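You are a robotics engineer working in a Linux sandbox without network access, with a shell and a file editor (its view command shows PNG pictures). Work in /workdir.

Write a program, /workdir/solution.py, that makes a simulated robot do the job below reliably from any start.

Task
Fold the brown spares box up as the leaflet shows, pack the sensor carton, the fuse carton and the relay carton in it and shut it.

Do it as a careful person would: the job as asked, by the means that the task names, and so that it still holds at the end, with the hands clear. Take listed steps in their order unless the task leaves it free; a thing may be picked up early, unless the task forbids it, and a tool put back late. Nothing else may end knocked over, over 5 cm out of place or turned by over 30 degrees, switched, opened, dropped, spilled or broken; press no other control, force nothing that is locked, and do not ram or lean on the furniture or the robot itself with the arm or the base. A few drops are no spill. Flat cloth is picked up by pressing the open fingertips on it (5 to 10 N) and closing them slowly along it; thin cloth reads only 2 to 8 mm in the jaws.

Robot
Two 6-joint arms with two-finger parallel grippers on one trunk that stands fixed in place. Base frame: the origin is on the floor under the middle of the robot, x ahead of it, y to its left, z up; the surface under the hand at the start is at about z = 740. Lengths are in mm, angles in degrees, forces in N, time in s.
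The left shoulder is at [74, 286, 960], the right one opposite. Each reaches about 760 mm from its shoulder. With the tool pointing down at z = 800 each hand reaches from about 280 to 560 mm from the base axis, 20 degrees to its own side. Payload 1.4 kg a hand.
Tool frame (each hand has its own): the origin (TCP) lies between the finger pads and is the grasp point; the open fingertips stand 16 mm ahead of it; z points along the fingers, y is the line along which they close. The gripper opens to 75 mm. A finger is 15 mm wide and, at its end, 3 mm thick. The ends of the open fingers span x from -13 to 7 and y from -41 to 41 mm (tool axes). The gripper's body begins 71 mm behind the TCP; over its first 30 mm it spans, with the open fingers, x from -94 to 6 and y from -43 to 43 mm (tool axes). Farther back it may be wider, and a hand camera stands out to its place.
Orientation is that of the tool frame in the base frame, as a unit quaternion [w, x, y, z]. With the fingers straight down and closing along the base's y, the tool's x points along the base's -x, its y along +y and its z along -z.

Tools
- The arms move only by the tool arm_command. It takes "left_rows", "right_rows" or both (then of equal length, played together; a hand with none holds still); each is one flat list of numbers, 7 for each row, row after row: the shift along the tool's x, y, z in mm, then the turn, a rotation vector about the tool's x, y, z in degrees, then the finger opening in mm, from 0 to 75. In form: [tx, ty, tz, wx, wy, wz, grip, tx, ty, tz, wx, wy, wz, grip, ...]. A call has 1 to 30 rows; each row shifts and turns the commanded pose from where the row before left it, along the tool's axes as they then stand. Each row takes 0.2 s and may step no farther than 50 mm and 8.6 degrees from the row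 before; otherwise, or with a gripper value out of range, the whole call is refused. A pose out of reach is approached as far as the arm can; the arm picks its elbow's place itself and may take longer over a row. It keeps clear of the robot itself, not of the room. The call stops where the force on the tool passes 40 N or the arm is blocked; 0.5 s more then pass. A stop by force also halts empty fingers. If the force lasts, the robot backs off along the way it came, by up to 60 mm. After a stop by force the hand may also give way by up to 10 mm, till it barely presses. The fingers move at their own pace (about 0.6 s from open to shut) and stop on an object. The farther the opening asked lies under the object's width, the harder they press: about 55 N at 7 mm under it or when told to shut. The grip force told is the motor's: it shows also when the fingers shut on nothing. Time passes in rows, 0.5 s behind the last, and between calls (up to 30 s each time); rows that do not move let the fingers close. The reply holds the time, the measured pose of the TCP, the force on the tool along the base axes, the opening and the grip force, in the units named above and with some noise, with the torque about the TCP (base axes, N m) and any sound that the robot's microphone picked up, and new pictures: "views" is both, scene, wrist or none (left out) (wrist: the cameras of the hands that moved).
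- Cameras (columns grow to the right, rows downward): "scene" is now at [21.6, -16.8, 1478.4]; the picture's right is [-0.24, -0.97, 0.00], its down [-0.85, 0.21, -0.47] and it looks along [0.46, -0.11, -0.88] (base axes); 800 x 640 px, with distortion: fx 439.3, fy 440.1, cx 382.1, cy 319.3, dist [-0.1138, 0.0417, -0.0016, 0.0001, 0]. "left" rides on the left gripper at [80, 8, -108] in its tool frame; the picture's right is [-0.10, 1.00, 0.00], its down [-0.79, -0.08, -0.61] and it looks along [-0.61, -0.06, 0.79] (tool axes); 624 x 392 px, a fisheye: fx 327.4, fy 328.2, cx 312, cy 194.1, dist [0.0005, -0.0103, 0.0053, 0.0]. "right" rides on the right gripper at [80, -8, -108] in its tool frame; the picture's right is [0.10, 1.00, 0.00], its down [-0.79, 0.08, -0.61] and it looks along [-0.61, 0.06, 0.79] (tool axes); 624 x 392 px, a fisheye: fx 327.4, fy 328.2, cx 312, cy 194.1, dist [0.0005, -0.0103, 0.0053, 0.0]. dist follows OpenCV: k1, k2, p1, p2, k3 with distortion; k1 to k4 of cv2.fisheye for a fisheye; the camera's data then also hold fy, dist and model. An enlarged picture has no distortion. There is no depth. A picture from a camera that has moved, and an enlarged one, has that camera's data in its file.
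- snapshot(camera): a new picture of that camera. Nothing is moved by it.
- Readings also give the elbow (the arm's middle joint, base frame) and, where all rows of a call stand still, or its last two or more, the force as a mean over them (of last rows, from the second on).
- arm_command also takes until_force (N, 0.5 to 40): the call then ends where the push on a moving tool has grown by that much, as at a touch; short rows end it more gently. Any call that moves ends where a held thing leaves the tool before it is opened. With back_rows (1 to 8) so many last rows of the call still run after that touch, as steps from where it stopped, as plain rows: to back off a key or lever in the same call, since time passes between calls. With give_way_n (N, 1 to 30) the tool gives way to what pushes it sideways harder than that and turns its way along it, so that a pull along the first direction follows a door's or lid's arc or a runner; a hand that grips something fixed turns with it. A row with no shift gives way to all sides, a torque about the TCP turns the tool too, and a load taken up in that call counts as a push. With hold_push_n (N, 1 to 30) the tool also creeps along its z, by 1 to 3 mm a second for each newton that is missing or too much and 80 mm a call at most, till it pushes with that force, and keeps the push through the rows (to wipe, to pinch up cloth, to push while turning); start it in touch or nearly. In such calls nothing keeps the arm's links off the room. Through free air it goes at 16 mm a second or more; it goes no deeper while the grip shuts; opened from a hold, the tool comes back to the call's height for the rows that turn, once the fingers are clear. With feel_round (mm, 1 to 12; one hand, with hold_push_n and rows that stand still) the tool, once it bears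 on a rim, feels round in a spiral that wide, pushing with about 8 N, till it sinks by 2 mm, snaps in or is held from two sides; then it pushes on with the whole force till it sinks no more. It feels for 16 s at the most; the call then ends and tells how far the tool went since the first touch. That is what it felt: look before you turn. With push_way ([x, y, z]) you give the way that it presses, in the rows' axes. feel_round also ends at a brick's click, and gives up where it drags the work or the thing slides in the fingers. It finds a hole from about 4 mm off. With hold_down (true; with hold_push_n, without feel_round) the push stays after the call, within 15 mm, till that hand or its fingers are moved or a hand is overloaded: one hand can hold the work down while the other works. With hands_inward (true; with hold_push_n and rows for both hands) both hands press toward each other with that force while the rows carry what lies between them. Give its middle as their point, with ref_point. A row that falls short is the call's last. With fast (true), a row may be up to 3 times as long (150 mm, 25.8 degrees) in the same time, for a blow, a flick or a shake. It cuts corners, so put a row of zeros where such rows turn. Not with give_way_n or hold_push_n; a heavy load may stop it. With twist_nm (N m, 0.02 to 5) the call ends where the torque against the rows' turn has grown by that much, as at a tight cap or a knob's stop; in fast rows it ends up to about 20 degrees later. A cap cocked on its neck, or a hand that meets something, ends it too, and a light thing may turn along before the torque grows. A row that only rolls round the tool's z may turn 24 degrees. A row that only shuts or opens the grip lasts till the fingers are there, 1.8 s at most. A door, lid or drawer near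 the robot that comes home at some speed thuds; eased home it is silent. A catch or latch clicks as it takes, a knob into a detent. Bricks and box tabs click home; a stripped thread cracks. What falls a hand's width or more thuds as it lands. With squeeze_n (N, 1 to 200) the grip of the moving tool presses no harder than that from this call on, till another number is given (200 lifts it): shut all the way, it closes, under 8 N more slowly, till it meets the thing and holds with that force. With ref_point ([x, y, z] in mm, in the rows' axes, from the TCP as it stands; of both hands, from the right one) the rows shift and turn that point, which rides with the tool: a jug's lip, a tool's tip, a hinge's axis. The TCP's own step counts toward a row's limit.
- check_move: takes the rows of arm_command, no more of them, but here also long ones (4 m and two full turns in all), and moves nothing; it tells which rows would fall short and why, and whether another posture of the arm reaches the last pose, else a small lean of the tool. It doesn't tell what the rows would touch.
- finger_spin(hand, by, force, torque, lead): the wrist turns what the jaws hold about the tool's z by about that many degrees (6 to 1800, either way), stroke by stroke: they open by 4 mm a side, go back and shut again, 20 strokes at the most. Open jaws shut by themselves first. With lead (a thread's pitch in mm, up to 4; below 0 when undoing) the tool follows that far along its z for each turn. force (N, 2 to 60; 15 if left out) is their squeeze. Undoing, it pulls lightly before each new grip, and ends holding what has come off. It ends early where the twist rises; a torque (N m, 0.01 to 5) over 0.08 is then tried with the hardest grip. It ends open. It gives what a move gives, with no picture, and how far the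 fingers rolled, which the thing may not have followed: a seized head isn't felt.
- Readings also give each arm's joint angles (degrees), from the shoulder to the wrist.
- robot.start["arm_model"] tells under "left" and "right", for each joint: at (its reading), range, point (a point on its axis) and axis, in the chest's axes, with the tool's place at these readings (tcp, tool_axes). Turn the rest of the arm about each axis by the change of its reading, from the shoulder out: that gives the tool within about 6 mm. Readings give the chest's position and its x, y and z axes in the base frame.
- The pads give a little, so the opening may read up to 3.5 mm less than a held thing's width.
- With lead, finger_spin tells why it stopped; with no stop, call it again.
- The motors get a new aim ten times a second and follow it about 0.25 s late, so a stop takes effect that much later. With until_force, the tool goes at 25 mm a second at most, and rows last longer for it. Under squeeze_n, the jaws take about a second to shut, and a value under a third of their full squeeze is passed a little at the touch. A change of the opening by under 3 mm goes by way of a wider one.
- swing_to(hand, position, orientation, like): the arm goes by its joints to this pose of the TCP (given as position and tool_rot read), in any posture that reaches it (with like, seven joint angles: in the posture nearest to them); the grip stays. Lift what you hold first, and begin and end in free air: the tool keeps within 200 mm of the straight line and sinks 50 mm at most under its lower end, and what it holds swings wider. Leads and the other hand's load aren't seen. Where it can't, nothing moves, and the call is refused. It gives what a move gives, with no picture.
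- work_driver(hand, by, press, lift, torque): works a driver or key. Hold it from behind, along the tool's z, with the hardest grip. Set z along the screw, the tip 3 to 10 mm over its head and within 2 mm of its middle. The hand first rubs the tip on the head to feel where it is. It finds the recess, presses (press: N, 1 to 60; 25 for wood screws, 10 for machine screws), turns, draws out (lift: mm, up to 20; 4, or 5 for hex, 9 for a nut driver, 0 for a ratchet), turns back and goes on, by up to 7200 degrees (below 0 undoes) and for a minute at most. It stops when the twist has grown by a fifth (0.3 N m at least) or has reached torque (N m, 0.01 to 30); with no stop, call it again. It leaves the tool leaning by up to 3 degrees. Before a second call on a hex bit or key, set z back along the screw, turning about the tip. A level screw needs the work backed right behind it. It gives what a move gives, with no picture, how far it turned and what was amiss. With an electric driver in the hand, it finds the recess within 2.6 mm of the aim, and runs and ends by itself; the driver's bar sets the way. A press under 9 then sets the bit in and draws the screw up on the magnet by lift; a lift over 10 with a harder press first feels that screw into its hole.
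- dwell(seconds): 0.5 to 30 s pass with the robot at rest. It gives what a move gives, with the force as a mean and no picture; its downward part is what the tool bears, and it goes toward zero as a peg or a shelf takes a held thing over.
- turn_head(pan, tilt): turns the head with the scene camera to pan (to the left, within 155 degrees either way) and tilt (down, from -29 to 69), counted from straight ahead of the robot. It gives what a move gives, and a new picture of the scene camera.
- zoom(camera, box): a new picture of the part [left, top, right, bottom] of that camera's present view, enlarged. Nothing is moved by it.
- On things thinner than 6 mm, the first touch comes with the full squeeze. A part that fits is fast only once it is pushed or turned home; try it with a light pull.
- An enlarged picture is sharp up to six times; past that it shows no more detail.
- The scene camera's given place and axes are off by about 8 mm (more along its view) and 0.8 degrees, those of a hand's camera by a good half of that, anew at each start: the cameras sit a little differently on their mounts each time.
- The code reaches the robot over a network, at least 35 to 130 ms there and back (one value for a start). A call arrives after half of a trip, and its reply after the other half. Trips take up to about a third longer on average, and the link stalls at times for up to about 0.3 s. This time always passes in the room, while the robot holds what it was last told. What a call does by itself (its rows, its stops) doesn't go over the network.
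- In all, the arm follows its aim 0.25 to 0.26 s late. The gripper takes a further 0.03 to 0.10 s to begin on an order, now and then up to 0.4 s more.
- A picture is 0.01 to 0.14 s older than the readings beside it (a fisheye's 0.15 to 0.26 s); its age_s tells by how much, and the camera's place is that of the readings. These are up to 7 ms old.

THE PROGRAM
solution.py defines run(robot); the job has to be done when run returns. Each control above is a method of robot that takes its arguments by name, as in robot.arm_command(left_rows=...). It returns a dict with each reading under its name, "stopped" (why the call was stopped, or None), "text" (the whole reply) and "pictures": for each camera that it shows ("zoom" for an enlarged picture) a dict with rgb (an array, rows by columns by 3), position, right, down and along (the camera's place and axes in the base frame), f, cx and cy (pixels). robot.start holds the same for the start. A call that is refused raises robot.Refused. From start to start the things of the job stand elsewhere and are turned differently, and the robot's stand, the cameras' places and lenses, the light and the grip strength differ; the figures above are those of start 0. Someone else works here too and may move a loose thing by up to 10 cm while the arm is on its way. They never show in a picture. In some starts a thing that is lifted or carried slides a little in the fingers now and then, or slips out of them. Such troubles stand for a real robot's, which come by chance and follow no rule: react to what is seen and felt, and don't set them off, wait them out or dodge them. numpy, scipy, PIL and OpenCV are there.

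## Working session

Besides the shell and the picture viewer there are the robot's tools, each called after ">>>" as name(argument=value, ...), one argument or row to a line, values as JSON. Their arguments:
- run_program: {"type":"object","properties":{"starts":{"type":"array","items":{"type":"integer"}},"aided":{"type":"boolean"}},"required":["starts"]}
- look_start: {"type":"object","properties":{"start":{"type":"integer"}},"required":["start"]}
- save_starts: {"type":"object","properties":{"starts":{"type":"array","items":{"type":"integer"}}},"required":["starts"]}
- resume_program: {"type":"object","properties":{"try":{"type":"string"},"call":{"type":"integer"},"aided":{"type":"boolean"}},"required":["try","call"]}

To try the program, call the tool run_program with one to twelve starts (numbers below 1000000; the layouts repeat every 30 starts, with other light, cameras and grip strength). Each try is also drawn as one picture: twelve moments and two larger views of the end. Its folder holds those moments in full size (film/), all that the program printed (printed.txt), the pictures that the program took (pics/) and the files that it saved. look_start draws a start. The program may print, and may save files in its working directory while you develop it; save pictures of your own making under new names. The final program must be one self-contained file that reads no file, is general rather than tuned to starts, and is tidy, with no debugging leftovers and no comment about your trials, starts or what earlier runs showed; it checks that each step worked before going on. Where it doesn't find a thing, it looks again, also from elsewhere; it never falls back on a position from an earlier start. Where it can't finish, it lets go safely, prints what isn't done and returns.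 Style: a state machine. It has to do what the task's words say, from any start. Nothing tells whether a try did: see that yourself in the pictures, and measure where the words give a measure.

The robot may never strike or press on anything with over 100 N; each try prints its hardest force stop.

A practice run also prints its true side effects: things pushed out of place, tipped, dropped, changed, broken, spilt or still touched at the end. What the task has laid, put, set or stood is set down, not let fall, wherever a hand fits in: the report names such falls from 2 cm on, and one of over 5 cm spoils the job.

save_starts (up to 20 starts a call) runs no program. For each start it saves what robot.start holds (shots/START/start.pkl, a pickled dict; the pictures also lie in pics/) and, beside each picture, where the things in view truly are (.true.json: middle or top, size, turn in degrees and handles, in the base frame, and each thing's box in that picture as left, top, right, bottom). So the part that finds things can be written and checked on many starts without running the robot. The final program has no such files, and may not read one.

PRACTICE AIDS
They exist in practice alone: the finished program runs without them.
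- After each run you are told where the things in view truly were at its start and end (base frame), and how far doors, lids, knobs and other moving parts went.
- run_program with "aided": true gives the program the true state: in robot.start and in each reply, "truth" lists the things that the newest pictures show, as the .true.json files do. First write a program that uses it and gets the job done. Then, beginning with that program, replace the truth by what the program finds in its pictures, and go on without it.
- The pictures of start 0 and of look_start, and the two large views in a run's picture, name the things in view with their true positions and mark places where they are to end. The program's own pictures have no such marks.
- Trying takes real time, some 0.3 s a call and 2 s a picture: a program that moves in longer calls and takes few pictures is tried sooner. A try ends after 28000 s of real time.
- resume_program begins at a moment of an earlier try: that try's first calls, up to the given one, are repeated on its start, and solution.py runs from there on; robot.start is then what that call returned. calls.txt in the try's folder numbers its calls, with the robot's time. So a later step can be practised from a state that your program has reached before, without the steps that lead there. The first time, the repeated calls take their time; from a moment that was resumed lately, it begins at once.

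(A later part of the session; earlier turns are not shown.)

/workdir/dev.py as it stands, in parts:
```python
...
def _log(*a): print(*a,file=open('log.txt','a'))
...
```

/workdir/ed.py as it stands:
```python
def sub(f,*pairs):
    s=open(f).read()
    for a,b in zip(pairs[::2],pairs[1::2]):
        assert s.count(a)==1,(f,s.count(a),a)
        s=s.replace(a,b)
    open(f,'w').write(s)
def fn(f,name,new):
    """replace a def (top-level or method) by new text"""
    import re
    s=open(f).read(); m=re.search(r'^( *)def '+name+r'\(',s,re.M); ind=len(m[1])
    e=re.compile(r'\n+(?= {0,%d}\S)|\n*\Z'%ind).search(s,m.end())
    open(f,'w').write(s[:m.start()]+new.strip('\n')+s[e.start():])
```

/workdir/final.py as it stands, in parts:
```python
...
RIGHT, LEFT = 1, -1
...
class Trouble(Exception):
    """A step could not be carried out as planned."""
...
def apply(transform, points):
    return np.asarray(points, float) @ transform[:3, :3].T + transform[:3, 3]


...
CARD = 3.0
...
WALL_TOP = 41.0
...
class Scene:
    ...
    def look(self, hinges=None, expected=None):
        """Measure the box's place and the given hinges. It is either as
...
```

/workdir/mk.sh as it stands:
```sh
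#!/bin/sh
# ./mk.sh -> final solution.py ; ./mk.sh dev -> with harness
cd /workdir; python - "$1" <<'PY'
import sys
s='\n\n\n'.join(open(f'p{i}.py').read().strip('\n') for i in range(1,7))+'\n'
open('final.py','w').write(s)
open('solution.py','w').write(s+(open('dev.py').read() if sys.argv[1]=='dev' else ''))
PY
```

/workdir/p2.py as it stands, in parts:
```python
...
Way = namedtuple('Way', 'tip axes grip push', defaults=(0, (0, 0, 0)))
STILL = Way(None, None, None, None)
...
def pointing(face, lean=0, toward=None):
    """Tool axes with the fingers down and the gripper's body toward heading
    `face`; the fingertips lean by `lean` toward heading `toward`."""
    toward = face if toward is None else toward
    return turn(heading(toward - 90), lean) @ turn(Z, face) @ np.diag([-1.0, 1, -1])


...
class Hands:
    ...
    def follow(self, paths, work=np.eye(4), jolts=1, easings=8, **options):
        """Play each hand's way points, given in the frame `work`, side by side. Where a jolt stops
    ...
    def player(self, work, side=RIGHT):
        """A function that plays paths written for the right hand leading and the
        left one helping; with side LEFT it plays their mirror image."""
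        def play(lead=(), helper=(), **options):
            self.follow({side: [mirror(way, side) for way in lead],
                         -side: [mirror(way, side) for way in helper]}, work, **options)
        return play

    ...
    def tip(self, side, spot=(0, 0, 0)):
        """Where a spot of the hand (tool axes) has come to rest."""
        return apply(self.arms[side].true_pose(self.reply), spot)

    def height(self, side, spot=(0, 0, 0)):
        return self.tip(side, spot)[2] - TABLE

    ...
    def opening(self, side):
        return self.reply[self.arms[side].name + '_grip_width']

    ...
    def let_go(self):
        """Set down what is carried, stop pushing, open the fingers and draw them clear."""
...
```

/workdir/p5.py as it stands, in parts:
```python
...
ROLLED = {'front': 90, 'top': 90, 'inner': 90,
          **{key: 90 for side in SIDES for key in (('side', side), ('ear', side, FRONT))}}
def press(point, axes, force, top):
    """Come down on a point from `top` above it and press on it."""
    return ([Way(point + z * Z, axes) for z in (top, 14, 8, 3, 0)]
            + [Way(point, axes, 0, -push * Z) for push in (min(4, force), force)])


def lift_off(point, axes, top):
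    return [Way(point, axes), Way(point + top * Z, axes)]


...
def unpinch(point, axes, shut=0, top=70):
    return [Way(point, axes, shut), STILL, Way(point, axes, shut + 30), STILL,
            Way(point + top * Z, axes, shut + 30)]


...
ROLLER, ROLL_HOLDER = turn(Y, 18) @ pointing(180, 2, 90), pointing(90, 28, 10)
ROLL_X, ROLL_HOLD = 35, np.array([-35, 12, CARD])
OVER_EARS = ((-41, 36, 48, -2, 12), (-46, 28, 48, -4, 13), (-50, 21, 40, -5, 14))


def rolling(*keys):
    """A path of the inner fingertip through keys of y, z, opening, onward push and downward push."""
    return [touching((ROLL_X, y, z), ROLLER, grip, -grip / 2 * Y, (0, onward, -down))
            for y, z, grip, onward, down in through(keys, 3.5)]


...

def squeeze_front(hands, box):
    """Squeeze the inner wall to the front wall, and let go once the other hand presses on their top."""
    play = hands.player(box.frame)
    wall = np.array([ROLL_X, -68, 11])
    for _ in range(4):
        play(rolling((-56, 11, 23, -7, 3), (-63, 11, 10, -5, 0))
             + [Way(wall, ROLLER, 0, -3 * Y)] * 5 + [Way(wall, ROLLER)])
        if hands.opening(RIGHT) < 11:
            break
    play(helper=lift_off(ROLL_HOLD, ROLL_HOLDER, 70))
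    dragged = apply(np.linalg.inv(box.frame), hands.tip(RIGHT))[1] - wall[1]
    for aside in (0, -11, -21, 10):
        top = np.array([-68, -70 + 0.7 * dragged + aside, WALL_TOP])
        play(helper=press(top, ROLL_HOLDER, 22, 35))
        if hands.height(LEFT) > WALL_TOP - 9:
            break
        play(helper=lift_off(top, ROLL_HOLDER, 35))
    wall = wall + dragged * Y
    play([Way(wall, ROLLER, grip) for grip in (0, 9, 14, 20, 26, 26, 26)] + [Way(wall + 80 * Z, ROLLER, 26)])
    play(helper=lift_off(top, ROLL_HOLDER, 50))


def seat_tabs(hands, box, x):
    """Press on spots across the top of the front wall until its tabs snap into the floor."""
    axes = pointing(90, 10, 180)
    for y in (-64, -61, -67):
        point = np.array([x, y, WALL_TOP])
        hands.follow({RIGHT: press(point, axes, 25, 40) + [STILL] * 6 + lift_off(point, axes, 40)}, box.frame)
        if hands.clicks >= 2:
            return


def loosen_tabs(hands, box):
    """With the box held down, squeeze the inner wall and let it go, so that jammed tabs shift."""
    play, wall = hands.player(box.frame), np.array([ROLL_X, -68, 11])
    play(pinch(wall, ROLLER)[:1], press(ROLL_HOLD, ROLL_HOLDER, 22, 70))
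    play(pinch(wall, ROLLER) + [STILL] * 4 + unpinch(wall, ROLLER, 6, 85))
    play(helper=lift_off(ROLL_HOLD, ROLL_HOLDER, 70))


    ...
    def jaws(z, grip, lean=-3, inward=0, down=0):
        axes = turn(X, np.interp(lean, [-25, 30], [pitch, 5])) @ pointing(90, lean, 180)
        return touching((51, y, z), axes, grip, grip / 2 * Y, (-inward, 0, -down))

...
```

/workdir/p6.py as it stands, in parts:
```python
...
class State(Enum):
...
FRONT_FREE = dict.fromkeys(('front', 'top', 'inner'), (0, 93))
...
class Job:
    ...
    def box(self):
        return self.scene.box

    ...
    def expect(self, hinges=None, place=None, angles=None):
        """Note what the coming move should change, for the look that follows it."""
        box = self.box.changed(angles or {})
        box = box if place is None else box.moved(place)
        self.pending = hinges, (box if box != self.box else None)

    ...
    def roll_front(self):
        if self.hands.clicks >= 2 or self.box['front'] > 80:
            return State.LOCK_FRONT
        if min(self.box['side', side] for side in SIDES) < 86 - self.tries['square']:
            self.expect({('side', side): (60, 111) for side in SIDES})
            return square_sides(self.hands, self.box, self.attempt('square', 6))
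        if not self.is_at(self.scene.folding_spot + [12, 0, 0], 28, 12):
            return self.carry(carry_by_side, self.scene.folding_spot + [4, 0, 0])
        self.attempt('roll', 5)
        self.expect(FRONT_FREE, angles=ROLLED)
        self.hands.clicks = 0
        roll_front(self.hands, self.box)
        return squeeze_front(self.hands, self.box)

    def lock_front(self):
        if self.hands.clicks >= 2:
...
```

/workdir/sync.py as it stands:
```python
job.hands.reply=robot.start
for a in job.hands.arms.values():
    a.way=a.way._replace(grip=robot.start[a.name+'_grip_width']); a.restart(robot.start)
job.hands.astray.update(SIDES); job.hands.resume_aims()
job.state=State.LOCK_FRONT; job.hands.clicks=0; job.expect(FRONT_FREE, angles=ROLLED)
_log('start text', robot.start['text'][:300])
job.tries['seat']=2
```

```bash
cd /workdir; cat runs/132_start215/log.txt | sed -E 's/ [sfr]\[[0-9]+, [^]]*\]//g; s/ +/ /g' | cut -c1-260
```

```text
 .110 swin t409 RS=92 LS=92 RFE=90 RBE=86 LBE=88 WT=73 IW=106 FW=89 box[397 -10 -1] tilt0
 .111 swin t410 
start text 2.57 times; it has an f, cx and cy of its own
 .112 arm_ t410 r[198 -21 108] e[ 0 -1 -2] F[ 1 5 -2] g26/0 l[-198 -21 108] e[-2 -1 -2] F[ 0 5 -1] g0/45 
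 .113 zoom t410 
 look True 0.97 [403. -12. -2.] [ 6. -2. -1.] FW=94/89 WT=0/73 IW=0/106
== LOCK_FRONT seat 2 t410 ck111
 .114 arm_ t417 r[ 34 -66 83] e[-1 2 2] F[0 1 3] g40/0 l[-35 9 0] e[ 0 -3 -3] F[-3 1 21] g0/44 
 .115 arm_ t423 r[ 33 -62 97] e[-2 6 1] F[ 0 0 -2] g36/0 l[-35 9 0] e[ 0 -3 -3] F[-4 1 22] g0/44 WT=44 IW=61 FW=52 box[397 -11 -1] tilt0
 .116 arm_ t425 l[-32 16 74] e[3 4 1] F[-1 0 -2] g0/44 
 .117 arm_ t428 r[207 -13 122] e[ 2 -1 -1] F[-1 -5 0] g36/0 l[-192 -28 120] e[-1 -1 -3] F[ 0 4 -2] g0/45 
 .118 zoom t428 
 look True 0.97 [402. -13. -2.] [ 5. -2. -1.] FW=56/52 WT=2/44 IW=10/61
== ROLL_FRONT roll 0 t428 ck118
 .119 arm_ t436 r[ 35 -157 17] e[ 0 9 -1] F[-1 1 1] g0/44 l[-36 10 0] e[-1 -2 -3] F[-3 0 23] g0/45 
 .120 arm_ t442 r[ 31 -62 69] e[-4 11 4] F[ 3 -4 1] g0/44 l[-36 10 0] e[-1 -2 -3] F[-4 -1 21] g0/44 
 .121 arm_ t447 r[ 42 -70 27] e[ 8 -7 -16] F[0 1 5] g48/0 l[-36 10 0] e[-1 -2 -3] F[-4 -1 22] g0/44 RFE=87 WT=58 IW=82 FW=12
 .122 arm_ t451 r[ 54 -94 6] e[ 19 -27 -8] F[ 5 -5 19] g27/7 l[-35 10 0] e[ 0 -2 -3] F[-4 -1 15] g0/45 RS=84 RFE=71 WT=67 IW=44 FW=24
 .123 arm_ t453 r[ 52 -95 7] e[ 17 -28 -3] F[ 1 1 15] g25/17 l[-35 10 0] e[ 0 -2 -3] F[-4 -1 16] g0/45 IW=38
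 .124 arm_ t456 r[ 53 -86 25] e[ 18 -18 14] F[ 5 -6 19] g6/48 l[-35 11 0] e[ 0 -1 -3] F[-4 0 17] g0/44 RS=73 RFE=78 WT=34 IW=3 FW=61
 .125 arm_ t457 l[-34 18 73] e[1 6 0] F[ 0 0 -2] g0/44 WT=31 FW=64 box[398 -11 -2] tilt0
 .126 arm_ t460 l[-70 -72 32] e[-2 9 -9] F[-1 2 18] g0/44 RFE=82 WT=27 IW=-10 FW=68
 .127 arm_ t462 l[-66 -70 76] e[ 2 11 0] F[ 0 -1 -1] g0/45 IW=-5 FW=70
 .128 arm_ t464 l[-68 -70 31] e[ 0 22 -10] F[-1 3 14] g0/44 WT=24 IW=-12 box[398 -10 -1] tilt0
 .129 arm_ t466 l[-67 -72 78] e[ 1 20 2] F[ 0 2 -5] g0/45 RFE=87 WT=12 IW=-9 FW=80 box[398 -9 -1] tilt0
 .130 arm_ t469 l[-68 -63 29] e[ 0 39 -12] F[ 0 3 10] g0/44 WT=8 IW=-6 FW=83 box[397 -7 0] tilt0
 .131 arm_ t470 l[-69 -73 76] e[-1 30 0] F[-1 5 -5] g0/45 LS=88 RFE=89 WT=6 box[397 -4 0] tilt0
 .132 arm_ t473 l[-68 -64 29] e[ 0 8 -12] F[ 1 2 14] g0/44 LS=92 box[400 -5 -1] tilt0
 .133 arm_ t475 l[-67 -63 79] e[1 9 3] F[ 1 0 -2] g0/44 IW=-4 box[400 -6 -2] tilt0
 .134 arm_ t478 r[ 32 -80 91] e[-3 4 0] F[ 2 0 -2] g26/0 RS=75 RFE=84 WT=29 IW=12 FW=44 box[406 -2 -3] tilt0
 .135 arm_ t479 l[-68 -62 96] e[0 9 5] F[ 1 -1 -1] g0/44 
 .136 arm_ t483 r[204 -13 113] e[0 1 0] F[-1 -5 0] g26/0 l[-192 -24 114] e[0 2 1] F[ 0 -5 0] g0/44 
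 .137 zoom t483 LFE=88
 look True 0.90 [411. -6. -2.] [ 5. -4. 0.] FW=45/44 WT=41/29 IW=33/12
== ROLL_FRONT roll 1 t483 ck135
 .138 arm_ t490 r[ 36 -82 37] e[ 1 -1 -1] F[-1 0 3] g75/0 l[-36 11 0] e[-1 -1 -3] F[-3 0 22] g0/45 
 .139 arm_ t495 r[ 37 -49 47] e[1 5 5] F[ 0 -4 9] g40/18 l[-35 13 0] e[ 0 1 -3] F[-4 1 22] g0/45 RFE=93 WT=17 FW=91 LFE=90 box[408 -3 -2] tilt0
 .140 arm_ t498 r[ 47 -80 3] e[ 12 -13 -11] F[ 1 -2 3] g26/0 l[-34 14 3] e[1 2 0] F[-1 0 4] g0/44 !stopped in row 13 (right hand): the held thing left the tool; the commanded pose is now the measured one RFE=83 WT=28 IW=8 FW=53 box[409 -3 -2] tilt0
 .141 arm_ t499 r[ 47 -80 3] e[ 13 -13 -12] F[ 3 -3 5] g26/1 l[-35 14 2] e[ 0 2 -1] F[-1 0 10] g0/44 
 .142 arm_ t501 r[ 46 -80 3] e[ 11 -13 -8] F[1 3 7] g20/2 l[-35 13 2] e[ 0 1 -1] F[-1 0 10] g0/44 FW=59 box[408 -3 -2] tilt0
 .143 arm_ t503 r[ 45 -70 8] e[10 -2 -3] F[ 1 -1 0] g5/58 l[-35 12 2] e[ 0 0 -1] F[-2 0 10] g0/45 RFE=88 WT=7 IW=-7 FW=86 box[407 -3 -3] tilt0
 .144 arm_ t505 l[-32 18 71] e[ 3 6 -2] F[-1 -1 -2] g0/44 box[407 -3 -3] tilt1
 .145 arm_ t508 l[-66 -66 30] e[ 2 6 -11] F[ 1 1 15] g0/44 box[403 -1 -2] tilt0
 .146 arm_ t510 l[-65 -66 76] e[3 6 0] F[-2 0 -2] g0/44 box[403 0 -3] tilt1
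 .147 arm_ t512 l[-69 -70 31] e[ -1 12 -10] F[-1 2 16] g0/44 WT=5 IW=-10 FW=88 box[400 1 -2] tilt0
 .148 arm_ t514 l[-68 -73 75] e[ 0 10 -1] F[-1 1 -4] g0/44 box[401 1 -2] tilt0
 .149 arm_ t516 l[-77 -76 17] e[ -9 17 -24] F[2 5 7] g0/44 box[394 6 0] tilt1
 .150 arm_ t518 l[-68 -77 73] e[ 0 16 -3] F[ 1 2 -4] g0/44 box[396 6 -2] tilt1
 .151 arm_ t520 l[-83 -72 7] e[-15 -10 -34] F[2 2 7] g0/44 IW=-4 box[394 7 -1] tilt0
 .152 arm_ t522 l[-69 -53 76] e[-1 8 0] F[ 1 1 -3] g0/44 WT=8 IW=-2 box[398 7 -2] tilt0
 .153 arm_ t525 r[ 30 -71 89] e[-5 -1 -2] F[ 1 0 -3] g27/0 RFE=82 WT=23 IW=11 FW=54 BW=2 LFE=88 box[415 2 -2] tilt4
 .154 arm_ t526 l[-68 -55 92] e[0 7 1] F[ 0 0 -3] g0/45 FW=50 BW=0 box[415 1 -2] tilt0
 .155 arm_ t530 r[206 -9 110] e[-1 3 0] F[ 0 -6 -1] g27/0 l[-188 -30 110] e[ 1 -1 0] F[ 0 -6 0] g0/44 
 .156 swin t531 
 .157 swin t532 
 .158 zoom t532 
 look True 0.89 [420. -2. -2.] [ 5. -3. 0.] FW=52/50 WT=36/24 IW=33/11
== ROLL_FRONT roll 2 t532 ck154
 .159 arm_ t539 r[ 37 -77 39] e[ 1 0 -2] F[0 1 3] g73/0 l[-36 12 0] e[-1 0 -3] F[-4 0 23] g0/44 
 .160 arm_ t543 r[ 37 -51 45] e[2 2 4] F[ 0 -2 1] g43/1 l[-34 14 3] e[1 2 0] F[-1 0 3] g0/44 !stopped in row 17 (right hand): the held thing left the tool; the commanded pose is now the measured one RFE=89 WT=18 FW=86 box[417 0 -1] tilt0
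 .161 arm_ t545 r[ 39 -55 42] e[ 4 -1 0] F[ 0 -2 2] g40/1 l[-34 14 1] e[ 1 2 -2] F[-2 2 14] g0/45 RFE=85 FW=75 box[419 -1 0] tilt0
 .162 arm_ t548 r[ 48 -76 4] e[ 13 -9 -10] F[ 1 -1 0] g26/0 l[-33 15 3] e[2 3 0] F[-2 0 2] g0/44 !stopped in row 13 (right hand): the held thing left the tool; the commanded pose is now the measured one WT=26 IW=5 FW=56 box[418 -1 0] tilt0
 .163 arm_ t549 r[ 46 -80 4] e[ 11 -13 -11] F[ 3 -1 5] g26/2 l[-33 14 2] e[ 2 2 -1] F[ 0 4 10] g0/45 IW=9 FW=52
 .164 arm_ t550 r[ 44 -80 4] e[ 9 -13 -7] F[3 0 7] g23/2 l[-34 14 2] e[ 1 2 -1] F[ 0 4 10] g0/44 FW=57 box[418 -1 -1] tilt0
 .165 arm_ t553 r[ 43 -70 10] e[ 8 -2 -1] F[ 1 -2 0] g3/16 l[-33 14 2] e[ 2 2 -1] F[ 1 4 10] g0/44 RFE=88 WT=7 IW=-12 FW=87 box[416 -1 -2] tilt0
 .166 arm_ t555 l[-33 16 71] e[ 2 4 -2] F[ 0 0 -2] g0/45 box[416 -1 -3] tilt0
 .167 arm_ t558 l[-69 -64 33] e[-1 7 -8] F[-2 3 18] g0/45 LFE=90 box[414 0 -2] tilt0
 .168 arm_ t561 r[ 30 -69 90] e[-5 1 -1] F[ 1 0 -2] g26/0 l[-69 -65 33] e[-1 7 -8] F[-3 1 19] g0/44 RFE=84 WT=27 IW=12 FW=51 box[415 1 -1] tilt1
 .169 arm_ t563 l[-67 -66 94] e[1 5 3] F[ 0 1 -2] g0/45 box[411 3 0] tilt0
```

```bash
cd /workdir; for f in runs/09[3-9]*/log.txt runs/1[012]*/log.txt; do awk '/== ROLL_FRONT roll/,/== CREASE_BACK/' $f | grep -oE "r\[ *[0-9]+ +-[67][0-9] +[0-9]+\] e[^g]* g[0-9]+/[4-9][0-9]" | grep -oE "g[0-9]+" ; done | sort | uniq -c; sed -n 22,29p p6.py; sed -n 54,66p p6.py; grep -n "def fit_box" -A36 p3.py
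```

```text
     54 g0
      2 g10
      2 g8
     73 g9

FLAP_SPOT, SHUTTING_SPOT = np.array([390, 110, -91]), np.array([390, -20, -90])
EDGE_GRIPS = ((70, 8, 15), (70, 8, 15), (0, 12, 17), (0, 12, 17), (70, 6, 17), (70, 10, 13))
FRONT_FREE = dict.fromkeys(('front', 'top', 'inner'), (0, 93))
LID_LOW = {'back': (0, 36)}
LID_FREE = {'back': (0, 96), 'lid': (-6, 99)}


    def attempt(self, action, limit):
        """Count a try at an action; returns how many went before."""
        self.tries[action] += 1
        if self.tries[action] > limit:
            raise GiveUp
        return self.tries[action] - 1

    def expect(self, hinges=None, place=None, angles=None):
        """Note what the coming move should change, for the look that follows it."""
        box = self.box.changed(angles or {})
        box = box if place is None else box.moved(place)
        self.pending = hinges, (box if box != self.box else None)

170:    def fit_box(self, box, hinges=None):
171-        """Refine the box's place, and measure the hinges within their given ranges."""
172-        hinges = hinges or {}
173-        shade = np.log(self.rgb[..., 0] + 20)
174-        flutes = cv2.GaussianBlur(cv2.morphologyEx(shade, cv2.MORPH_BLACKHAT, disc(7)), (0, 0), 1.2)
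175-        shade = cv2.morphologyEx(shade, cv2.MORPH_OPEN, disc(5))
176-
177-        def relief(solid):
178-            """How a panel stands out: by its shading, and by the flutes in its cut edge."""
179-            corners = self.project(solid)
180-            hull = cv2.convexHull(np.float32(corners))[:, 0]
181-            pixels, across = along_line(np.vstack([hull, hull[:1]]))
182-            contrast = np.abs(sample(shade, pixels + 2 * across) - sample(shade, pixels - 2 * across))
183-            rim = along_line((corners[2::2] + corners[3::2])[:max(2, len(corners) // 2 - 2)] / 2)[0]
184-            return 3 * contrast.sum() + 20 * sample(flutes, rim).sum()
185-
186-        def score(values, raised=()):
187-            solids = dict(zip(PANELS, Box(values).solids()))
188-            return self.card_score(list(solids.values())) + sum(relief(solids[name]) for name in raised)
189-
190-        moves = PLACE_MOVES + [{name: 2} for name in ('front', 'back', 'lid') if name in hinges]
191-        if 'back' in hinges and 'lid' in hinges:
192-            moves.append({'back': 4, 'lid': -5})
193-        box = Box(climb(score, box, PLACE_MOVES))
194-        for _ in range(2 if hinges else 0):
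195-            for name, (low, high) in hinges.items():
196-                raised = [name] if name == 'flap' or isinstance(name, tuple) else []
197-                box = max((box.changed({name: angle}) for angle in np.arange(low, high + 1, 3.0)),
198-                          key=lambda trial: score(trial, raised))
199-                box = Box(climb(lambda values: score(values, raised), box, [{name: 1.5}], 2))
200-            box = Box(climb(score, box, moves))
201-        return box
202-
203-    def find_carton(self, name, region, floor=0.0, cut_off=0):
204-        """The carton as it lies in `region` of the plan: flat or on its side.
205-        No more than `cut_off` pixels of it may be beyond the picture's border."""
206-        width, length, height = CARTONS[name]
```

```bash
cd /workdir && cat > /tmp/e.py <<'E'
from ed import *
fn('p5.py','squeeze_front','''def squeeze_front(hands, box):
    """Squeeze the inner wall to the front wall; tells whether both lie between the jaws."""
    for _ in range(4):
        hands.follow({RIGHT: rolling((-56, 11, 23, -7, 3), (-63, 11, 10, -5, 0))
                      + [Way(WALL_FOOT, ROLLER, 0, -3 * Y)] * 5 + [Way(WALL_FOOT, ROLLER)]}, box.frame)
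        if hands.opening(RIGHT) < 11:
            break
    return hands.opening(RIGHT) > 7


def release_front(hands, box):
    """Let the squeezed walls go once the other hand presses on their top, so that the tabs snap in."""
    play = hands.player(box.frame)
    play(helper=lift_off(ROLL_HOLD, ROLL_HOLDER, 70))
    dragged = apply(np.linalg.inv(box.frame), hands.tip(RIGHT))[1] - WALL_FOOT[1]
    for aside in (0, -11, -21, 10):
        top = np.array([-68, -70 + 0.7 * dragged + aside, WALL_TOP])
        play(helper=press(top, ROLL_HOLDER, 22, 35))
        if hands.height(LEFT) > WALL_TOP - 9:
            break
        play(helper=lift_off(top, ROLL_HOLDER, 35))
    wall = WALL_FOOT + dragged * Y
    play([Way(wall, ROLLER, grip) for grip in (0, 9, 14, 20, 26, 26, 26)] + [Way(wall + 80 * Z, ROLLER, 26)])
    play(helper=lift_off(top, ROLL_HOLDER, 50))
''')
fn('p5.py','seat_tabs','''def seat_tabs(hands, box, x):
    """Press on top of the front wall until its tabs snap into the floor."""
    axes = pointing(90, 10, 180)
    for y in (-66, -63):
        point = np.array([x, y, WALL_TOP])
        hands.follow({RIGHT: press(point, axes, 25, 40) + [STILL] * 6 + lift_off(point, axes, 40)}, box.frame)
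        if hands.clicks >= 2:
            return
''')
fn('p5.py','loosen_tabs','''def straddle_front(hands, box):
    """Hold the box down and bring the jaws astride the rolled wall, to squeeze it anew."""
    play = hands.player(box.frame)
    play([Way(WALL_FOOT + 70 * Z, ROLLER, 40)], press(ROLL_HOLD, ROLL_HOLDER, 22, 70))
    play([Way(WALL_FOOT + z * Z, ROLLER, 40) for z in (25, 0, 0)], [Way(ROLL_HOLD, ROLL_HOLDER, 0, -15 * Z)])
''')
sub('p5.py',"ROLL_X, ROLL_HOLD = 35, np.array([-35, 12, CARD])\n","ROLL_X, ROLL_HOLD = 35, np.array([-35, 12, CARD])\nWALL_FOOT = np.array([ROLL_X, -68, 11])\n")
sub('p6.py',"""        self.expect(FRONT_FREE, angles=ROLLED)
        attempt = self.attempt('seat', 8)
        if attempt % 3 == 2:
            return loosen_tabs(self.hands, self.box)
        return seat_tabs(self.hands, self.box, 45 * (attempt % 3))
""","""        self.expect(FRONT_BENT, angles=ROLLED)
        attempt = self.attempt('seat', 8)
        if attempt % 2:
            straddle_front(self.hands, self.box)
            return self.close_front()
        return seat_tabs(self.hands, self.box, (0, 40, -40)[attempt % 3])
""",
"""        return squeeze_front(self.hands, self.box)
""","""        return self.close_front()

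    def close_front(self):
        """From above, a bent inner wall looks much like a straight one; the jaws tell them apart."""
        if not squeeze_front(self.hands, self.box):
            self.expect(FRONT_STRAIGHT)
            raise Trouble('the inner wall is not between the jaws')
        self.expect(FRONT_BENT, angles=ROLLED)
        release_front(self.hands, self.box)
""",
"LID_LOW =","FRONT_BENT = {**FRONT_FREE, 'top': (39, 93), 'inner': (54, 93)}\nFRONT_STRAIGHT = {**FRONT_FREE, 'top': (0, 24), 'inner': (0, 9)}\nLID_LOW =")
E
PYTHONPATH=. python /tmp/e.py && ./mk.sh dev && awk 'length>120' p?.py; grep -n "def climb" -A22 p?.py; sed -i "s/job.tries\['seat'\]=2/job.tries['seat']=1/" sync.py
```

```text
p3.py:55:def climb(score, values, moves, rounds=4):
p3.py-56-    """Raise score(values) by trying each move both ways, in ever smaller steps."""
p3.py-57-    best = score(values)
p3.py-58-    for scale in 0.5 ** np.arange(rounds):
p3.py-59-        for _ in range(10):
p3.py-60-            before = best
p3.py-61-            for move in moves:
p3.py-62-                for step in (scale, -scale):
p3.py-63-                    trial = {**values, **{key: values[key] + step * by for key, by in move.items()}}
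p3.py-64-                    result = score(trial)
p3.py-65-                    if result > best:
p3.py-66-                        best, values = result, trial
p3.py-67-                        break
p3.py-68-            if best == before:
p3.py-69-                break
p3.py-70-    return values
p3.py-71-
p3.py-72-
p3.py-73-def outline_samples():
p3.py-74-    """Points every 4 mm on the flat blank's outline, and its outward normals."""
p3.py-75-    runs = [np.stack(along_line(np.array(run) / 4)) * [side, 1] for run in OUTLINE for side in SIDES]
p3.py-76-    points, normals = np.pad(np.hstack(runs), ((0, 0), (0, 0), (0, 1)))
p3.py-77-    return 4 * points, normals  File "/tmp/e.py", line 56
    ""","""        return self.close_front()
        ^^^^^^^^^^^^^^^^^^^^^^^^^^^^^^^^^^^^
SyntaxError: invalid syntax. Perhaps you forgot a comma?
```

>>> resume_program(
  try="127_start215",
  call=130,
  aided=true,
)

```text
start 215: the program ran to its end; ended at 480 s after 25 calls; force stops 0; side effects: none; picture: runs/133_start215/film.png
truly, at the start (base frame, mm): brown spares box middle [416.0, -90.0, 741.0], turned -98.0 degrees; sensor carton middle [332.0, 180.0, 752.0], turned -178.0 degrees; brown spares box inside top [417.0, -90.0, 743.0], turned -98.0 degrees; fuse carton middle [456.0, -465.0, 750.0], turned -34.0 degrees; relay carton middle [484.0, -305.0, 753.0], turned 138.0 degrees; brown spares box left front ear middle [341.0, 42.0, 741.0], turned to 0.0 degrees (shut 90.0, open 0.0); brown spares box right front ear middle [309.0, -197.0, 741.0], turned to 0.0 degrees (shut 90.0, open 0.0); brown spares box right side middle [399.0, -209.0, 741.0], turned to 0.0 degrees (shut 90.0, open 0.0); brown spares box inner wall middle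 [282.0, -72.0, 741.0], turned to 0.0 degrees (shut 90.0, open 0.0); brown spares box wall top middle [304.0, -75.0, 741.0], turned to -0.0 degrees (shut 90.0, open 0.0); brown spares box front wall middle [326.0, -78.0, 741.0], turned to -0.0 degrees (shut 90.0, open 0.0); brown spares box left side middle [432.0, 30.0, 741.0], turned to 0.0 degrees (shut 90.0, open 0.0); brown spares box right back ear middle [489.0, -221.0, 741.0], turned to 0.0 degrees (shut 90.0, open 0.0); brown spares box right lid wing middle [578.0, -224.0, 741.0], turned to 0.0 degrees (shut 90.0, open 0.0); brown spares box left back ear middle [521.0, 17.0, 741.0], turned to 0.0 degrees (shut 90.0, open 0.0); brown spares box back wall middle [506.0, -102.0, 741.0], turned to -0.0 degrees (shut 90.0, open 0.0)
truly, at the end (base frame, mm): brown spares box middle [393.0, -16.0, 742.0], turned -93.0 degrees; sensor carton middle [351.0, 331.0, 752.0], turned -91.0 degrees; brown spares box inside top [395.0, -16.0, 743.0], turned -93.0 degrees; fuse carton middle [456.0, -465.0, 750.0], turned -34.0 degrees; relay carton middle [352.0, -349.0, 753.0], turned 91.0 degrees; brown spares box right side middle [388.0, -117.0, 761.0], turned to 92.0 degrees (shut 90.0, open 0.0); brown spares box left side middle [398.0, 84.0, 761.0], turned to 92.0 degrees (shut 90.0, open 0.0); brown spares box right front ear middle [321.0, -90.0, 760.0], turned to 89.5 degrees (shut 90.0, open 0.0); brown spares box right back ear middle [459.0, -99.0, 760.0], turned to 85.7 degrees (shut 90.0, open 0.0); brown spares box left back ear middle [466.0, 59.0, 760.0], turned to 88.2 degrees (shut 90.0, open 0.0); brown spares box wall top middle [324.0, -13.0, 780.0], turned to 83.1 degrees (shut 90.0, open 0.0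); brown spares box inner wall middle [328.0, -13.0, 762.0], turned to 95.8 degrees (shut 90.0, open 0.0); brown spares box front wall middle [321.0, -12.0, 761.0], turned to 89.2 degrees (shut 90.0, open 0.0); brown spares box right lid wing middle [566.0, -136.0, 742.0], turned to 1.1 degrees (shut 90.0, open 0.0); brown spares box back wall middle [484.0, -21.0, 742.0], turned to -0.2 degrees (shut 90.0, open 0.0); brown spares box left lid wing middle [577.0, 85.0, 742.0], turned to 1.2 degrees (shut 90.0, open 0.0)
truly, parts that move: brown spares box left front ear turns from 90 (shut) to 0 (open) degrees: 0 at the start, 0 to 0 on the way, 0 at the end; brown spares box right front ear turns from 90 (shut) to 0 (open) degrees: 0 at the start, 0 to 89.5 on the way, 89.5 at the end; brown spares box right side turns from 90 (shut) to 0 (open) degrees: 0 at the start, 0 to 92.3 on the way, 92 at the end; brown spares box inner wall turns from 90 (shut) to 0 (open) degrees: 0 at the start, 0 to 108.5 on the way, 95.8 at the end; brown spares box wall top turns from 90 (shut) to 0 (open) degrees: -0 at the start, -0 to 83.1 on the way, 83.1 at the end; brown spares box front wall turns from 90 (shut) to 0 (open) degrees: -0 at the start, -0 to 89.8 on the way, 89.2 at the end; brown spares box left side turns from 90 (shut) to 0 (open) degrees: 0 at the start, 0 to 92.3 on the way, 92 at the end; brown spares box right back ear turns from 90 (shut) to 0 (open) degrees: 0 at the start, 0 to 85.8 on the way, 85.7 at the end
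Not done: creasing the back wall; folding the lid's wings; folding the lid's flap; raising the back wall and the lid; packing the cartons; shutting the lid
CREASE_BACK t480 {'clear': 2, 'crease by edge': 2, 'seat': 3}
```

```bash
cd /workdir; cat runs/133_start215/log.txt | sed -E 's/ [sfr]\[[0-9]+, [^]]*\]//g; s/ +/ /g' | cut -c1-260
```

```text
 .110 swin t409 RS=92 LS=92 RFE=90 RBE=86 LBE=88 WT=73 IW=106 FW=89 box[397 -10 -1] tilt0
 .111 swin t410 
start text 2.57 times; it has an f, cx and cy of its own
 .112 arm_ t410 r[198 -21 108] e[ 0 -1 -2] F[ 1 5 -2] g26/0 l[-198 -21 108] e[-2 -1 -2] F[ 0 5 -1] g0/45 
 .113 zoom t410 
 look True 0.97 [403. -12. -2.] [ 6. -2. -1.] FW=94/89 WT=0/73 IW=0/106
== LOCK_FRONT seat 1 t410 ck111
 .114 arm_ t418 r[ 41 -59 85] e[-4 5 4] F[ 0 0 -1] g0/44 
 .115 arm_ t423 r[ 43 -53 84] e[-2 8 3] F[ 0 0 -1] g0/44 box[397 -11 -1] tilt0
 .116 arm_ t428 r[ 41 -61 81] e[-4 6 0] F[ 1 -1 -1] g0/44 
 .117 arm_ t430 r[208 -10 121] e[ 2 3 -2] F[ 0 -5 -1] g0/45 l[-191 -28 121] e[ 0 -2 -1] F[-1 0 -3] g0/45 
 .118 zoom t430 
 look True 0.97 [403. -14. -2.] [ 6. -3. -0.] FW=87/89 WT=0/73 IW=0/106
== LOCK_FRONT seat 2 t430 ck116
 .119 arm_ t437 r[ 36 -67 80] e[ 1 1 -1] F[-1 1 3] g40/0 l[-36 11 0] e[-1 -1 -3] F[-4 1 21] g0/45 
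 .120 arm_ t442 r[ 32 -60 98] e[-3 8 2] F[ 1 0 -2] g36/0 l[-35 11 0] e[ 0 -1 -3] F[-4 0 21] g0/44 WT=44 IW=61 FW=52
 .121 arm_ t444 l[-31 19 73] e[4 7 0] F[ 0 -1 -2] g0/45 
 .122 arm_ t448 r[204 -14 122] e[ 1 0 -1] F[ 0 -5 0] g36/0 l[-192 -25 122] e[ 0 0 -1] F[ 0 4 -1] g0/44 
 .123 zoom t448 
 look True 0.97 [402. -14. -2.] [ 5. -3. -0.] FW=53/52 WT=14/44 IW=90/61
== ROLL_FRONT roll 0 t448 ck123
 .124 arm_ t455 r[ 37 -76 41] e[ 1 0 -1] F[0 2 3] g73/0 l[-36 11 0] e[-1 -1 -3] F[-3 0 23] g0/45 
 .125 arm_ t459 r[ 37 -50 44] e[2 4 3] F[ 0 -1 4] g40/1 l[-34 12 0] e[ 1 0 -3] F[-4 1 22] g0/45 FW=89 box[400 -13 0] tilt0
 .126 arm_ t462 r[ 41 -69 1] e[ 6 -2 -13] F[-1 5 6] g26/2 l[-34 13 1] e[ 1 1 -2] F[-3 4 16] g0/44 WT=73 IW=97
 .127 arm_ t464 r[ 40 -68 2] e[ 5 -1 -9] F[2 6 4] g24/2 l[-34 12 1] e[ 1 0 -2] F[-2 3 16] g0/45 box[399 -13 0] tilt0
 .128 arm_ t466 r[ 39 -72 4] e[ 4 -4 -7] F[-1 1 -4] g9/57 l[-31 9 1] e[ 4 -3 -2] F[-1 2 14] g0/45 IW=108 box[393 -16 -3] tilt0
 .129 arm_ t468 l[-31 17 75] e[4 5 2] F[ 0 0 -2] g0/45 box[393 -15 -3] tilt1
 .130 arm_ t471 l[-70 -76 38] e[-2 -3 -3] F[-4 0 23] g0/45 box[393 -16 -3] tilt1
 .131 arm_ t475 r[ 31 -69 93] e[-4 4 2] F[ 2 0 -1] g26/0 l[-70 -75 37] e[-2 -2 -4] F[-4 1 22] g0/44 !heard: click, click WT=83 IW=96 box[393 -16 -3] tilt0
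 .132 arm_ t476 l[-63 -64 98] e[5 9 7] F[ 0 0 -1] g0/44 
 .133 arm_ t480 r[204 -15 109] e[ 1 0 -1] F[ 0 -5 -2] g26/0 l[-194 -24 111] e[-1 1 1] F[ 0 -6 -1] g0/45 
 .134 zoom t480 
 look True 0.98 [398. -18. -4.] [ 5. -2. -0.] FW=90/89 WT=0/83 IW=0/96
```

```bash
cd /workdir && python - <<'E'
s=open('/tmp/e.py').read()
s=s.replace('''        """From above, a bent inner wall looks much like a straight one; the jaws tell them apart."""''','''        \\"\\"\\"From above, a bent inner wall looks much like a straight one; the jaws tell them apart.\\"\\"\\"''')
open('/tmp/e.py','w').write(s)
E
PYTHONPATH=. python /tmp/e.py && ./mk.sh dev && awk 'length>120' p?.py; grep -c close_front solution.py; sed -i 's/FRONT_FREE/FRONT_BENT/' sync.py
```

```text
3
```

>>> resume_program(
  try="127_start215",
  call=130,
  aided=true,
)

```text
start 215: the program ran to its end; ended at 435 s after 13 calls; force stops 0; side effects: none; picture: runs/134_start215/film.png
truly, at the start (base frame, mm): brown spares box middle [416.0, -90.0, 741.0], turned -98.0 degrees; sensor carton middle [332.0, 180.0, 752.0], turned -178.0 degrees; brown spares box inside top [417.0, -90.0, 743.0], turned -98.0 degrees; fuse carton middle [456.0, -465.0, 750.0], turned -34.0 degrees; relay carton middle [484.0, -305.0, 753.0], turned 138.0 degrees; brown spares box left front ear middle [341.0, 42.0, 741.0], turned to 0.0 degrees (shut 90.0, open 0.0); brown spares box right front ear middle [309.0, -197.0, 741.0], turned to 0.0 degrees (shut 90.0, open 0.0); brown spares box right side middle [399.0, -209.0, 741.0], turned to 0.0 degrees (shut 90.0, open 0.0); brown spares box inner wall middle [282.0, -72.0, 741.0], turned to 0.0 degrees (shut 90.0, open 0.0); brown spares box wall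 top middle [304.0, -75.0, 741.0], turned to -0.0 degrees (shut 90.0, open 0.0); brown spares box front wall middle [326.0, -78.0, 741.0], turned to -0.0 degrees (shut 90.0, open 0.0); brown spares box left side middle [432.0, 30.0, 741.0], turned to 0.0 degrees (shut 90.0, open 0.0); brown spares box right back ear middle [489.0, -221.0, 741.0], turned to 0.0 degrees (shut 90.0, open 0.0); brown spares box right lid wing middle [578.0, -224.0, 741.0], turned to 0.0 degrees (shut 90.0, open 0.0); brown spares box left back ear middle [521.0, 17.0, 741.0], turned to 0.0 degrees (shut 90.0, open 0.0); brown spares box back wall middle [506.0, -102.0, 741.0], turned to -0.0 degrees (shut 90.0, open 0.0)
truly, at the end (base frame, mm): brown spares box middle [395.0, -12.0, 742.0], turned -92.0 degrees; sensor carton middle [351.0, 331.0, 752.0], turned -91.0 degrees; brown spares box inside top [397.0, -12.0, 743.0], turned -92.0 degrees; fuse carton middle [456.0, -465.0, 750.0], turned -34.0 degrees; relay carton middle [352.0, -349.0, 753.0], turned 91.0 degrees; brown spares box left side middle [399.0, 89.0, 761.0], turned to 92.0 degrees (shut 90.0, open 0.0); brown spares box right side middle [391.0, -113.0, 761.0], turned to 92.0 degrees (shut 90.0, open 0.0); brown spares box right front ear middle [324.0, -87.0, 760.0], turned to 89.5 degrees (shut 90.0, open 0.0); brown spares box right back ear middle [462.0, -94.0, 760.0], turned to 85.7 degrees (shut 90.0, open 0.0); brown spares box left back ear middle [467.0, 65.0, 760.0], turned to 88.2 degrees (shut 90.0, open 0.0); brown spares box wall top middle [327.0, -9.0, 780.0], turned to 83.8 degrees (shut 90.0, open 0.0); brown spares box inner wall middle [331.0, -9.0, 762.0], turned to 95.1 degrees (shut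 90.0, open 0.0); brown spares box front wall middle [323.0, -9.0, 761.0], turned to 89.2 degrees (shut 90.0, open 0.0); brown spares box right lid wing middle [570.0, -130.0, 742.0], turned to 1.2 degrees (shut 90.0, open 0.0); brown spares box left lid wing middle [578.0, 92.0, 742.0], turned to 1.2 degrees (shut 90.0, open 0.0); brown spares box back wall middle [486.0, -15.0, 742.0], turned to -0.2 degrees (shut 90.0, open 0.0)
truly, parts that move: brown spares box left front ear turns from 90 (shut) to 0 (open) degrees: 0 at the start, 0 to 0 on the way, 0 at the end; brown spares box right front ear turns from 90 (shut) to 0 (open) degrees: 0 at the start, 0 to 89.5 on the way, 89.5 at the end; brown spares box right side turns from 90 (shut) to 0 (open) degrees: 0 at the start, 0 to 92.3 on the way, 92 at the end; brown spares box inner wall turns from 90 (shut) to 0 (open) degrees: 0 at the start, 0 to 106.5 on the way, 95.1 at the end; brown spares box wall top turns from 90 (shut) to 0 (open) degrees: -0 at the start, -0 to 83.8 on the way, 83.8 at the end; brown spares box front wall turns from 90 (shut) to 0 (open) degrees: -0 at the start, -0 to 89.7 on the way, 89.2 at the end; brown spares box left side turns from 90 (shut) to 0 (open) degrees: 0 at the start, 0 to 92.3 on the way, 92 at the end; brown spares box right back ear turns from 90 (shut) to 0 (open) degrees: 0 at the start, 0 to 85.8 on the way, 85.7 at the end
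Not done: creasing the back wall; folding the lid's wings; folding the lid's flap; raising the back wall and the lid; packing the cartons; shutting the lid
CREASE_BACK t435 {'clear': 2, 'crease by edge': 2, 'seat': 2}
```

```bash
cd /workdir; cat runs/134_start215/log.txt | sed -E 's/ [sfr]\[[0-9]+, [^]]*\]//g; s/ +/ /g' | cut -c1-260
```

```text
 .110 swin t409 RS=92 LS=92 RFE=90 RBE=86 LBE=88 WT=73 IW=106 FW=89 box[397 -10 -1] tilt0
 .111 swin t410 
start text 2.57 times; it has an f, cx and cy of its own
 .112 arm_ t410 r[198 -21 108] e[ 0 -1 -2] F[ 1 5 -2] g26/0 l[-198 -21 108] e[-2 -1 -2] F[ 0 5 -1] g0/45 
 .113 zoom t410 
 look True 0.97 [403. -12. -2.] [ 6. -2. -1.] FW=94/89 WT=39/73 IW=54/106
== LOCK_FRONT seat 1 t410 ck111
 .114 arm_ t418 r[ 34 -67 82] e[-1 1 1] F[0 1 3] g40/0 l[-36 10 0] e[-1 -2 -3] F[-3 1 21] g0/44 
 .115 arm_ t419 r[ 38 -70 10] e[ 3 -2 -1] F[0 1 2] g40/0 l[-35 10 1] e[ 0 -2 -2] F[-4 -1 15] g0/44 
 .116 arm_ t422 r[ 37 -70 9] e[ 2 -2 -2] F[-1 2 0] g9/58 l[-34 9 1] e[ 1 -3 -2] F[-3 -2 16] g0/45 box[396 -11 -2] tilt0
 .117 arm_ t423 l[-30 17 74] e[5 5 1] F[-1 0 -2] g0/44 WT=76 box[395 -11 -2] tilt2
 .118 arm_ t426 l[-70 -73 38] e[-2 -1 -3] F[-4 0 24] g0/44 box[395 -12 -2] tilt2
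 .119 arm_ t430 r[ 33 -67 91] e[-2 4 0] F[ 1 0 -1] g26/0 l[-70 -72 37] e[-2 0 -4] F[-3 -1 22] g0/44 !heard: click, click WT=84 IW=95 box[395 -12 -2] tilt0
 .120 arm_ t431 l[-63 -63 96] e[5 9 5] F[-1 0 -1] g0/44 
 .121 arm_ t435 r[206 -14 109] e[ 0 -1 -1] F[ 0 -6 0] g26/0 l[-190 -26 111] e[1 0 1] F[ 1 -5 0] g0/45 
 .122 zoom t435 
 look True 0.97 [401. -15. -2.] [ 6. -3. -0.] FW=90/89 WT=39/84 IW=54/95
```

```bash
cd /workdir && head -5 sync.py > sync2.py && cat >> sync2.py <<'E'
job.scene.look(*job.pending); job.pending=None
straddle_front(job.hands,job.box); squeeze_front(job.hands,job.box); job.hands.player(job.box.frame)(unpinch(WALL_FOOT,ROLLER,6,85)); job.hands.let_go()
job.expect(FRONT_BENT,angles=ROLLED); job.scene.look(*job.pending); job.pending=None
_log('sprung',job.box['front'],job.box['top'],job.box['inner'])
job.box.update(top=2,inner=10); job.state=State.ROLL_FRONT
E
sed -i 's/sync.py/sync2.py/; s/560/640/' cfg.json
```

```text
(no output)
```

>>> resume_program(
  try="127_start215",
  call=130,
  aided=true,
)

```text
start 215: the program ran to its end; ended at 440 s after 14 calls; force stops 0; side effects: none; picture: runs/135_start215/film.png
truly, at the start (base frame, mm): brown spares box middle [416.0, -90.0, 741.0], turned -98.0 degrees; sensor carton middle [332.0, 180.0, 752.0], turned -178.0 degrees; brown spares box inside top [417.0, -90.0, 743.0], turned -98.0 degrees; fuse carton middle [456.0, -465.0, 750.0], turned -34.0 degrees; relay carton middle [484.0, -305.0, 753.0], turned 138.0 degrees; brown spares box left front ear middle [341.0, 42.0, 741.0], turned to 0.0 degrees (shut 90.0, open 0.0); brown spares box right front ear middle [309.0, -197.0, 741.0], turned to 0.0 degrees (shut 90.0, open 0.0); brown spares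 box right side middle [399.0, -209.0, 741.0], turned to 0.0 degrees (shut 90.0, open 0.0); brown spares box inner wall middle [282.0, -72.0, 741.0], turned to 0.0 degrees (shut 90.0, open 0.0); brown spares box wall top middle [304.0, -75.0, 741.0], turned to -0.0 degrees (shut 90.0, open 0.0); brown spares box front wall middle [326.0, -78.0, 741.0], turned to -0.0 degrees (shut 90.0, open 0.0); brown spares box left side middle [432.0, 30.0, 741.0], turned to 0.0 degrees (shut 90.0, open 0.0); brown spares box right back ear middle [489.0, -221.0, 741.0], turned to 0.0 degrees (shut 90.0, open 0.0); brown spares box right lid wing middle [578.0, -224.0, 741.0], turned to 0.0 degrees (shut 90.0, open 0.0); brown spares box left back ear middle [521.0, 17.0, 741.0], turned to 0.0 degrees (shut 90.0, open 0.0); brown spares box back wall middle [506.0, -102.0, 741.0], turned to -0.0 degrees (shut 90.0, open 0.0)
truly, at the end (base frame, mm): brown spares box middle [395.0, -10.0, 742.0], turned -92.0 degrees; sensor carton middle [351.0, 331.0, 752.0], turned -91.0 degrees; brown spares box inside top [397.0, -10.0, 743.0], turned -92.0 degrees; fuse carton middle [456.0, -465.0, 750.0], turned -34.0 degrees; relay carton middle [352.0, -349.0, 753.0], turned 91.0 degrees; brown spares box left side middle [399.0, 91.0, 761.0], turned to 92.0 degrees (shut 90.0, open 0.0); brown spares box right side middle [391.0, -111.0, 761.0], turned to 92.0 degrees (shut 90.0, open 0.0); brown spares box right front ear middle [323.0, -84.0, 760.0], turned to 89.5 degrees (shut 90.0, open 0.0); brown spares box left back ear middle [467.0, 66.0, 760.0], turned to 88.2 degrees (shut 90.0, open 0.0); brown spares box right back ear middle [461.0, -92.0, 760.0], turned to 85.8 degrees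 (shut 90.0, open 0.0); brown spares box wall top middle [326.0, -7.0, 780.0], turned to 88.2 degrees (shut 90.0, open 0.0); brown spares box inner wall middle [330.0, -7.0, 761.0], turned to 90.7 degrees (shut 90.0, open 0.0); brown spares box front wall middle [323.0, -7.0, 761.0], turned to 89.2 degrees (shut 90.0, open 0.0); brown spares box right lid wing middle [569.0, -128.0, 742.0], turned to 1.2 degrees (shut 90.0, open 0.0); brown spares box left lid wing middle [578.0, 94.0, 742.0], turned to 1.2 degrees (shut 90.0, open 0.0); brown spares box back wall middle [486.0, -14.0, 742.0], turned to -0.0 degrees (shut 90.0, open 0.0)
truly, parts that move: brown spares box left front ear turns from 90 (shut) to 0 (open) degrees: 0 at the start, 0 to 0 on the way, 0 at the end; brown spares box right front ear turns from 90 (shut) to 0 (open) degrees: 0 at the start, 0 to 89.5 on the way, 89.5 at the end; brown spares box right side turns from 90 (shut) to 0 (open) degrees: 0 at the start, 0 to 92.3 on the way, 92 at the end; brown spares box inner wall turns from 90 (shut) to 0 (open) degrees: 0 at the start, 0 to 106.3 on the way, 90.7 at the end; brown spares box wall top turns from 90 (shut) to 0 (open) degrees: -0 at the start, -0 to 88.2 on the way, 88.2 at the end; brown spares box front wall turns from 90 (shut) to 0 (open) degrees: -0 at the start, -0 to 89.6 on the way, 89.2 at the end; brown spares box left side turns from 90 (shut) to 0 (open) degrees: 0 at the start, 0 to 92.3 on the way, 92 at the end; brown spares box right back ear turns from 90 (shut) to 0 (open) degrees: 0 at the start, 0 to 85.8 on the way, 85.8 at the end
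Not done: creasing the back wall; folding the lid's wings; folding the lid's flap; raising the back wall and the lid; packing the cartons; shutting the lid
CREASE_BACK t440 {'clear': 2, 'crease by edge': 2}
```

```bash
cd /workdir; awk '/sprung/,0' runs/135_start215/log.txt | sed -E 's/ [sfr]\[[0-9]+, [^]]*\]//g; s/ +/ /g; s/ l\[-3[0-9][^g]*g0\/4[0-9]//; s/ F\[[^]]*\]//g; s/ tilt0//; s/arm_ //' | grep -v zoom | cut -c1-160
```

```text
sprung 88.0 39.0 54.0
== LOCK_FRONT seat 0 t430 ck120
 .121 t438 r[ -5 -62 82] e[-5 4 1] g0/44 !heard: click, click WT=88 IW=91
 .122 t440 r[209 -9 119] e[ 2 2 -4] g0/44 l[-188 -30 122] e[ 1 -2 -1] g20/0 
 look True 0.98 [400. -12. -3.] [ 5. -2. -1.] FW=88/89 WT=39/88 IW=54/91
```

```bash
cd /workdir && sed -i 's/^straddle_front.*/pl=job.hands.player(job.box.frame); pl(pinch(WALL_FOOT,ROLLER)[:1],press(ROLL_HOLD,ROLL_HOLDER,22,70)); pl(pinch(WALL_FOOT,ROLLER)+[STILL]*4+unpinch(WALL_FOOT,ROLLER,6,85)); job.hands.let_go()/' sync2.py
```

```text
(no output)
```

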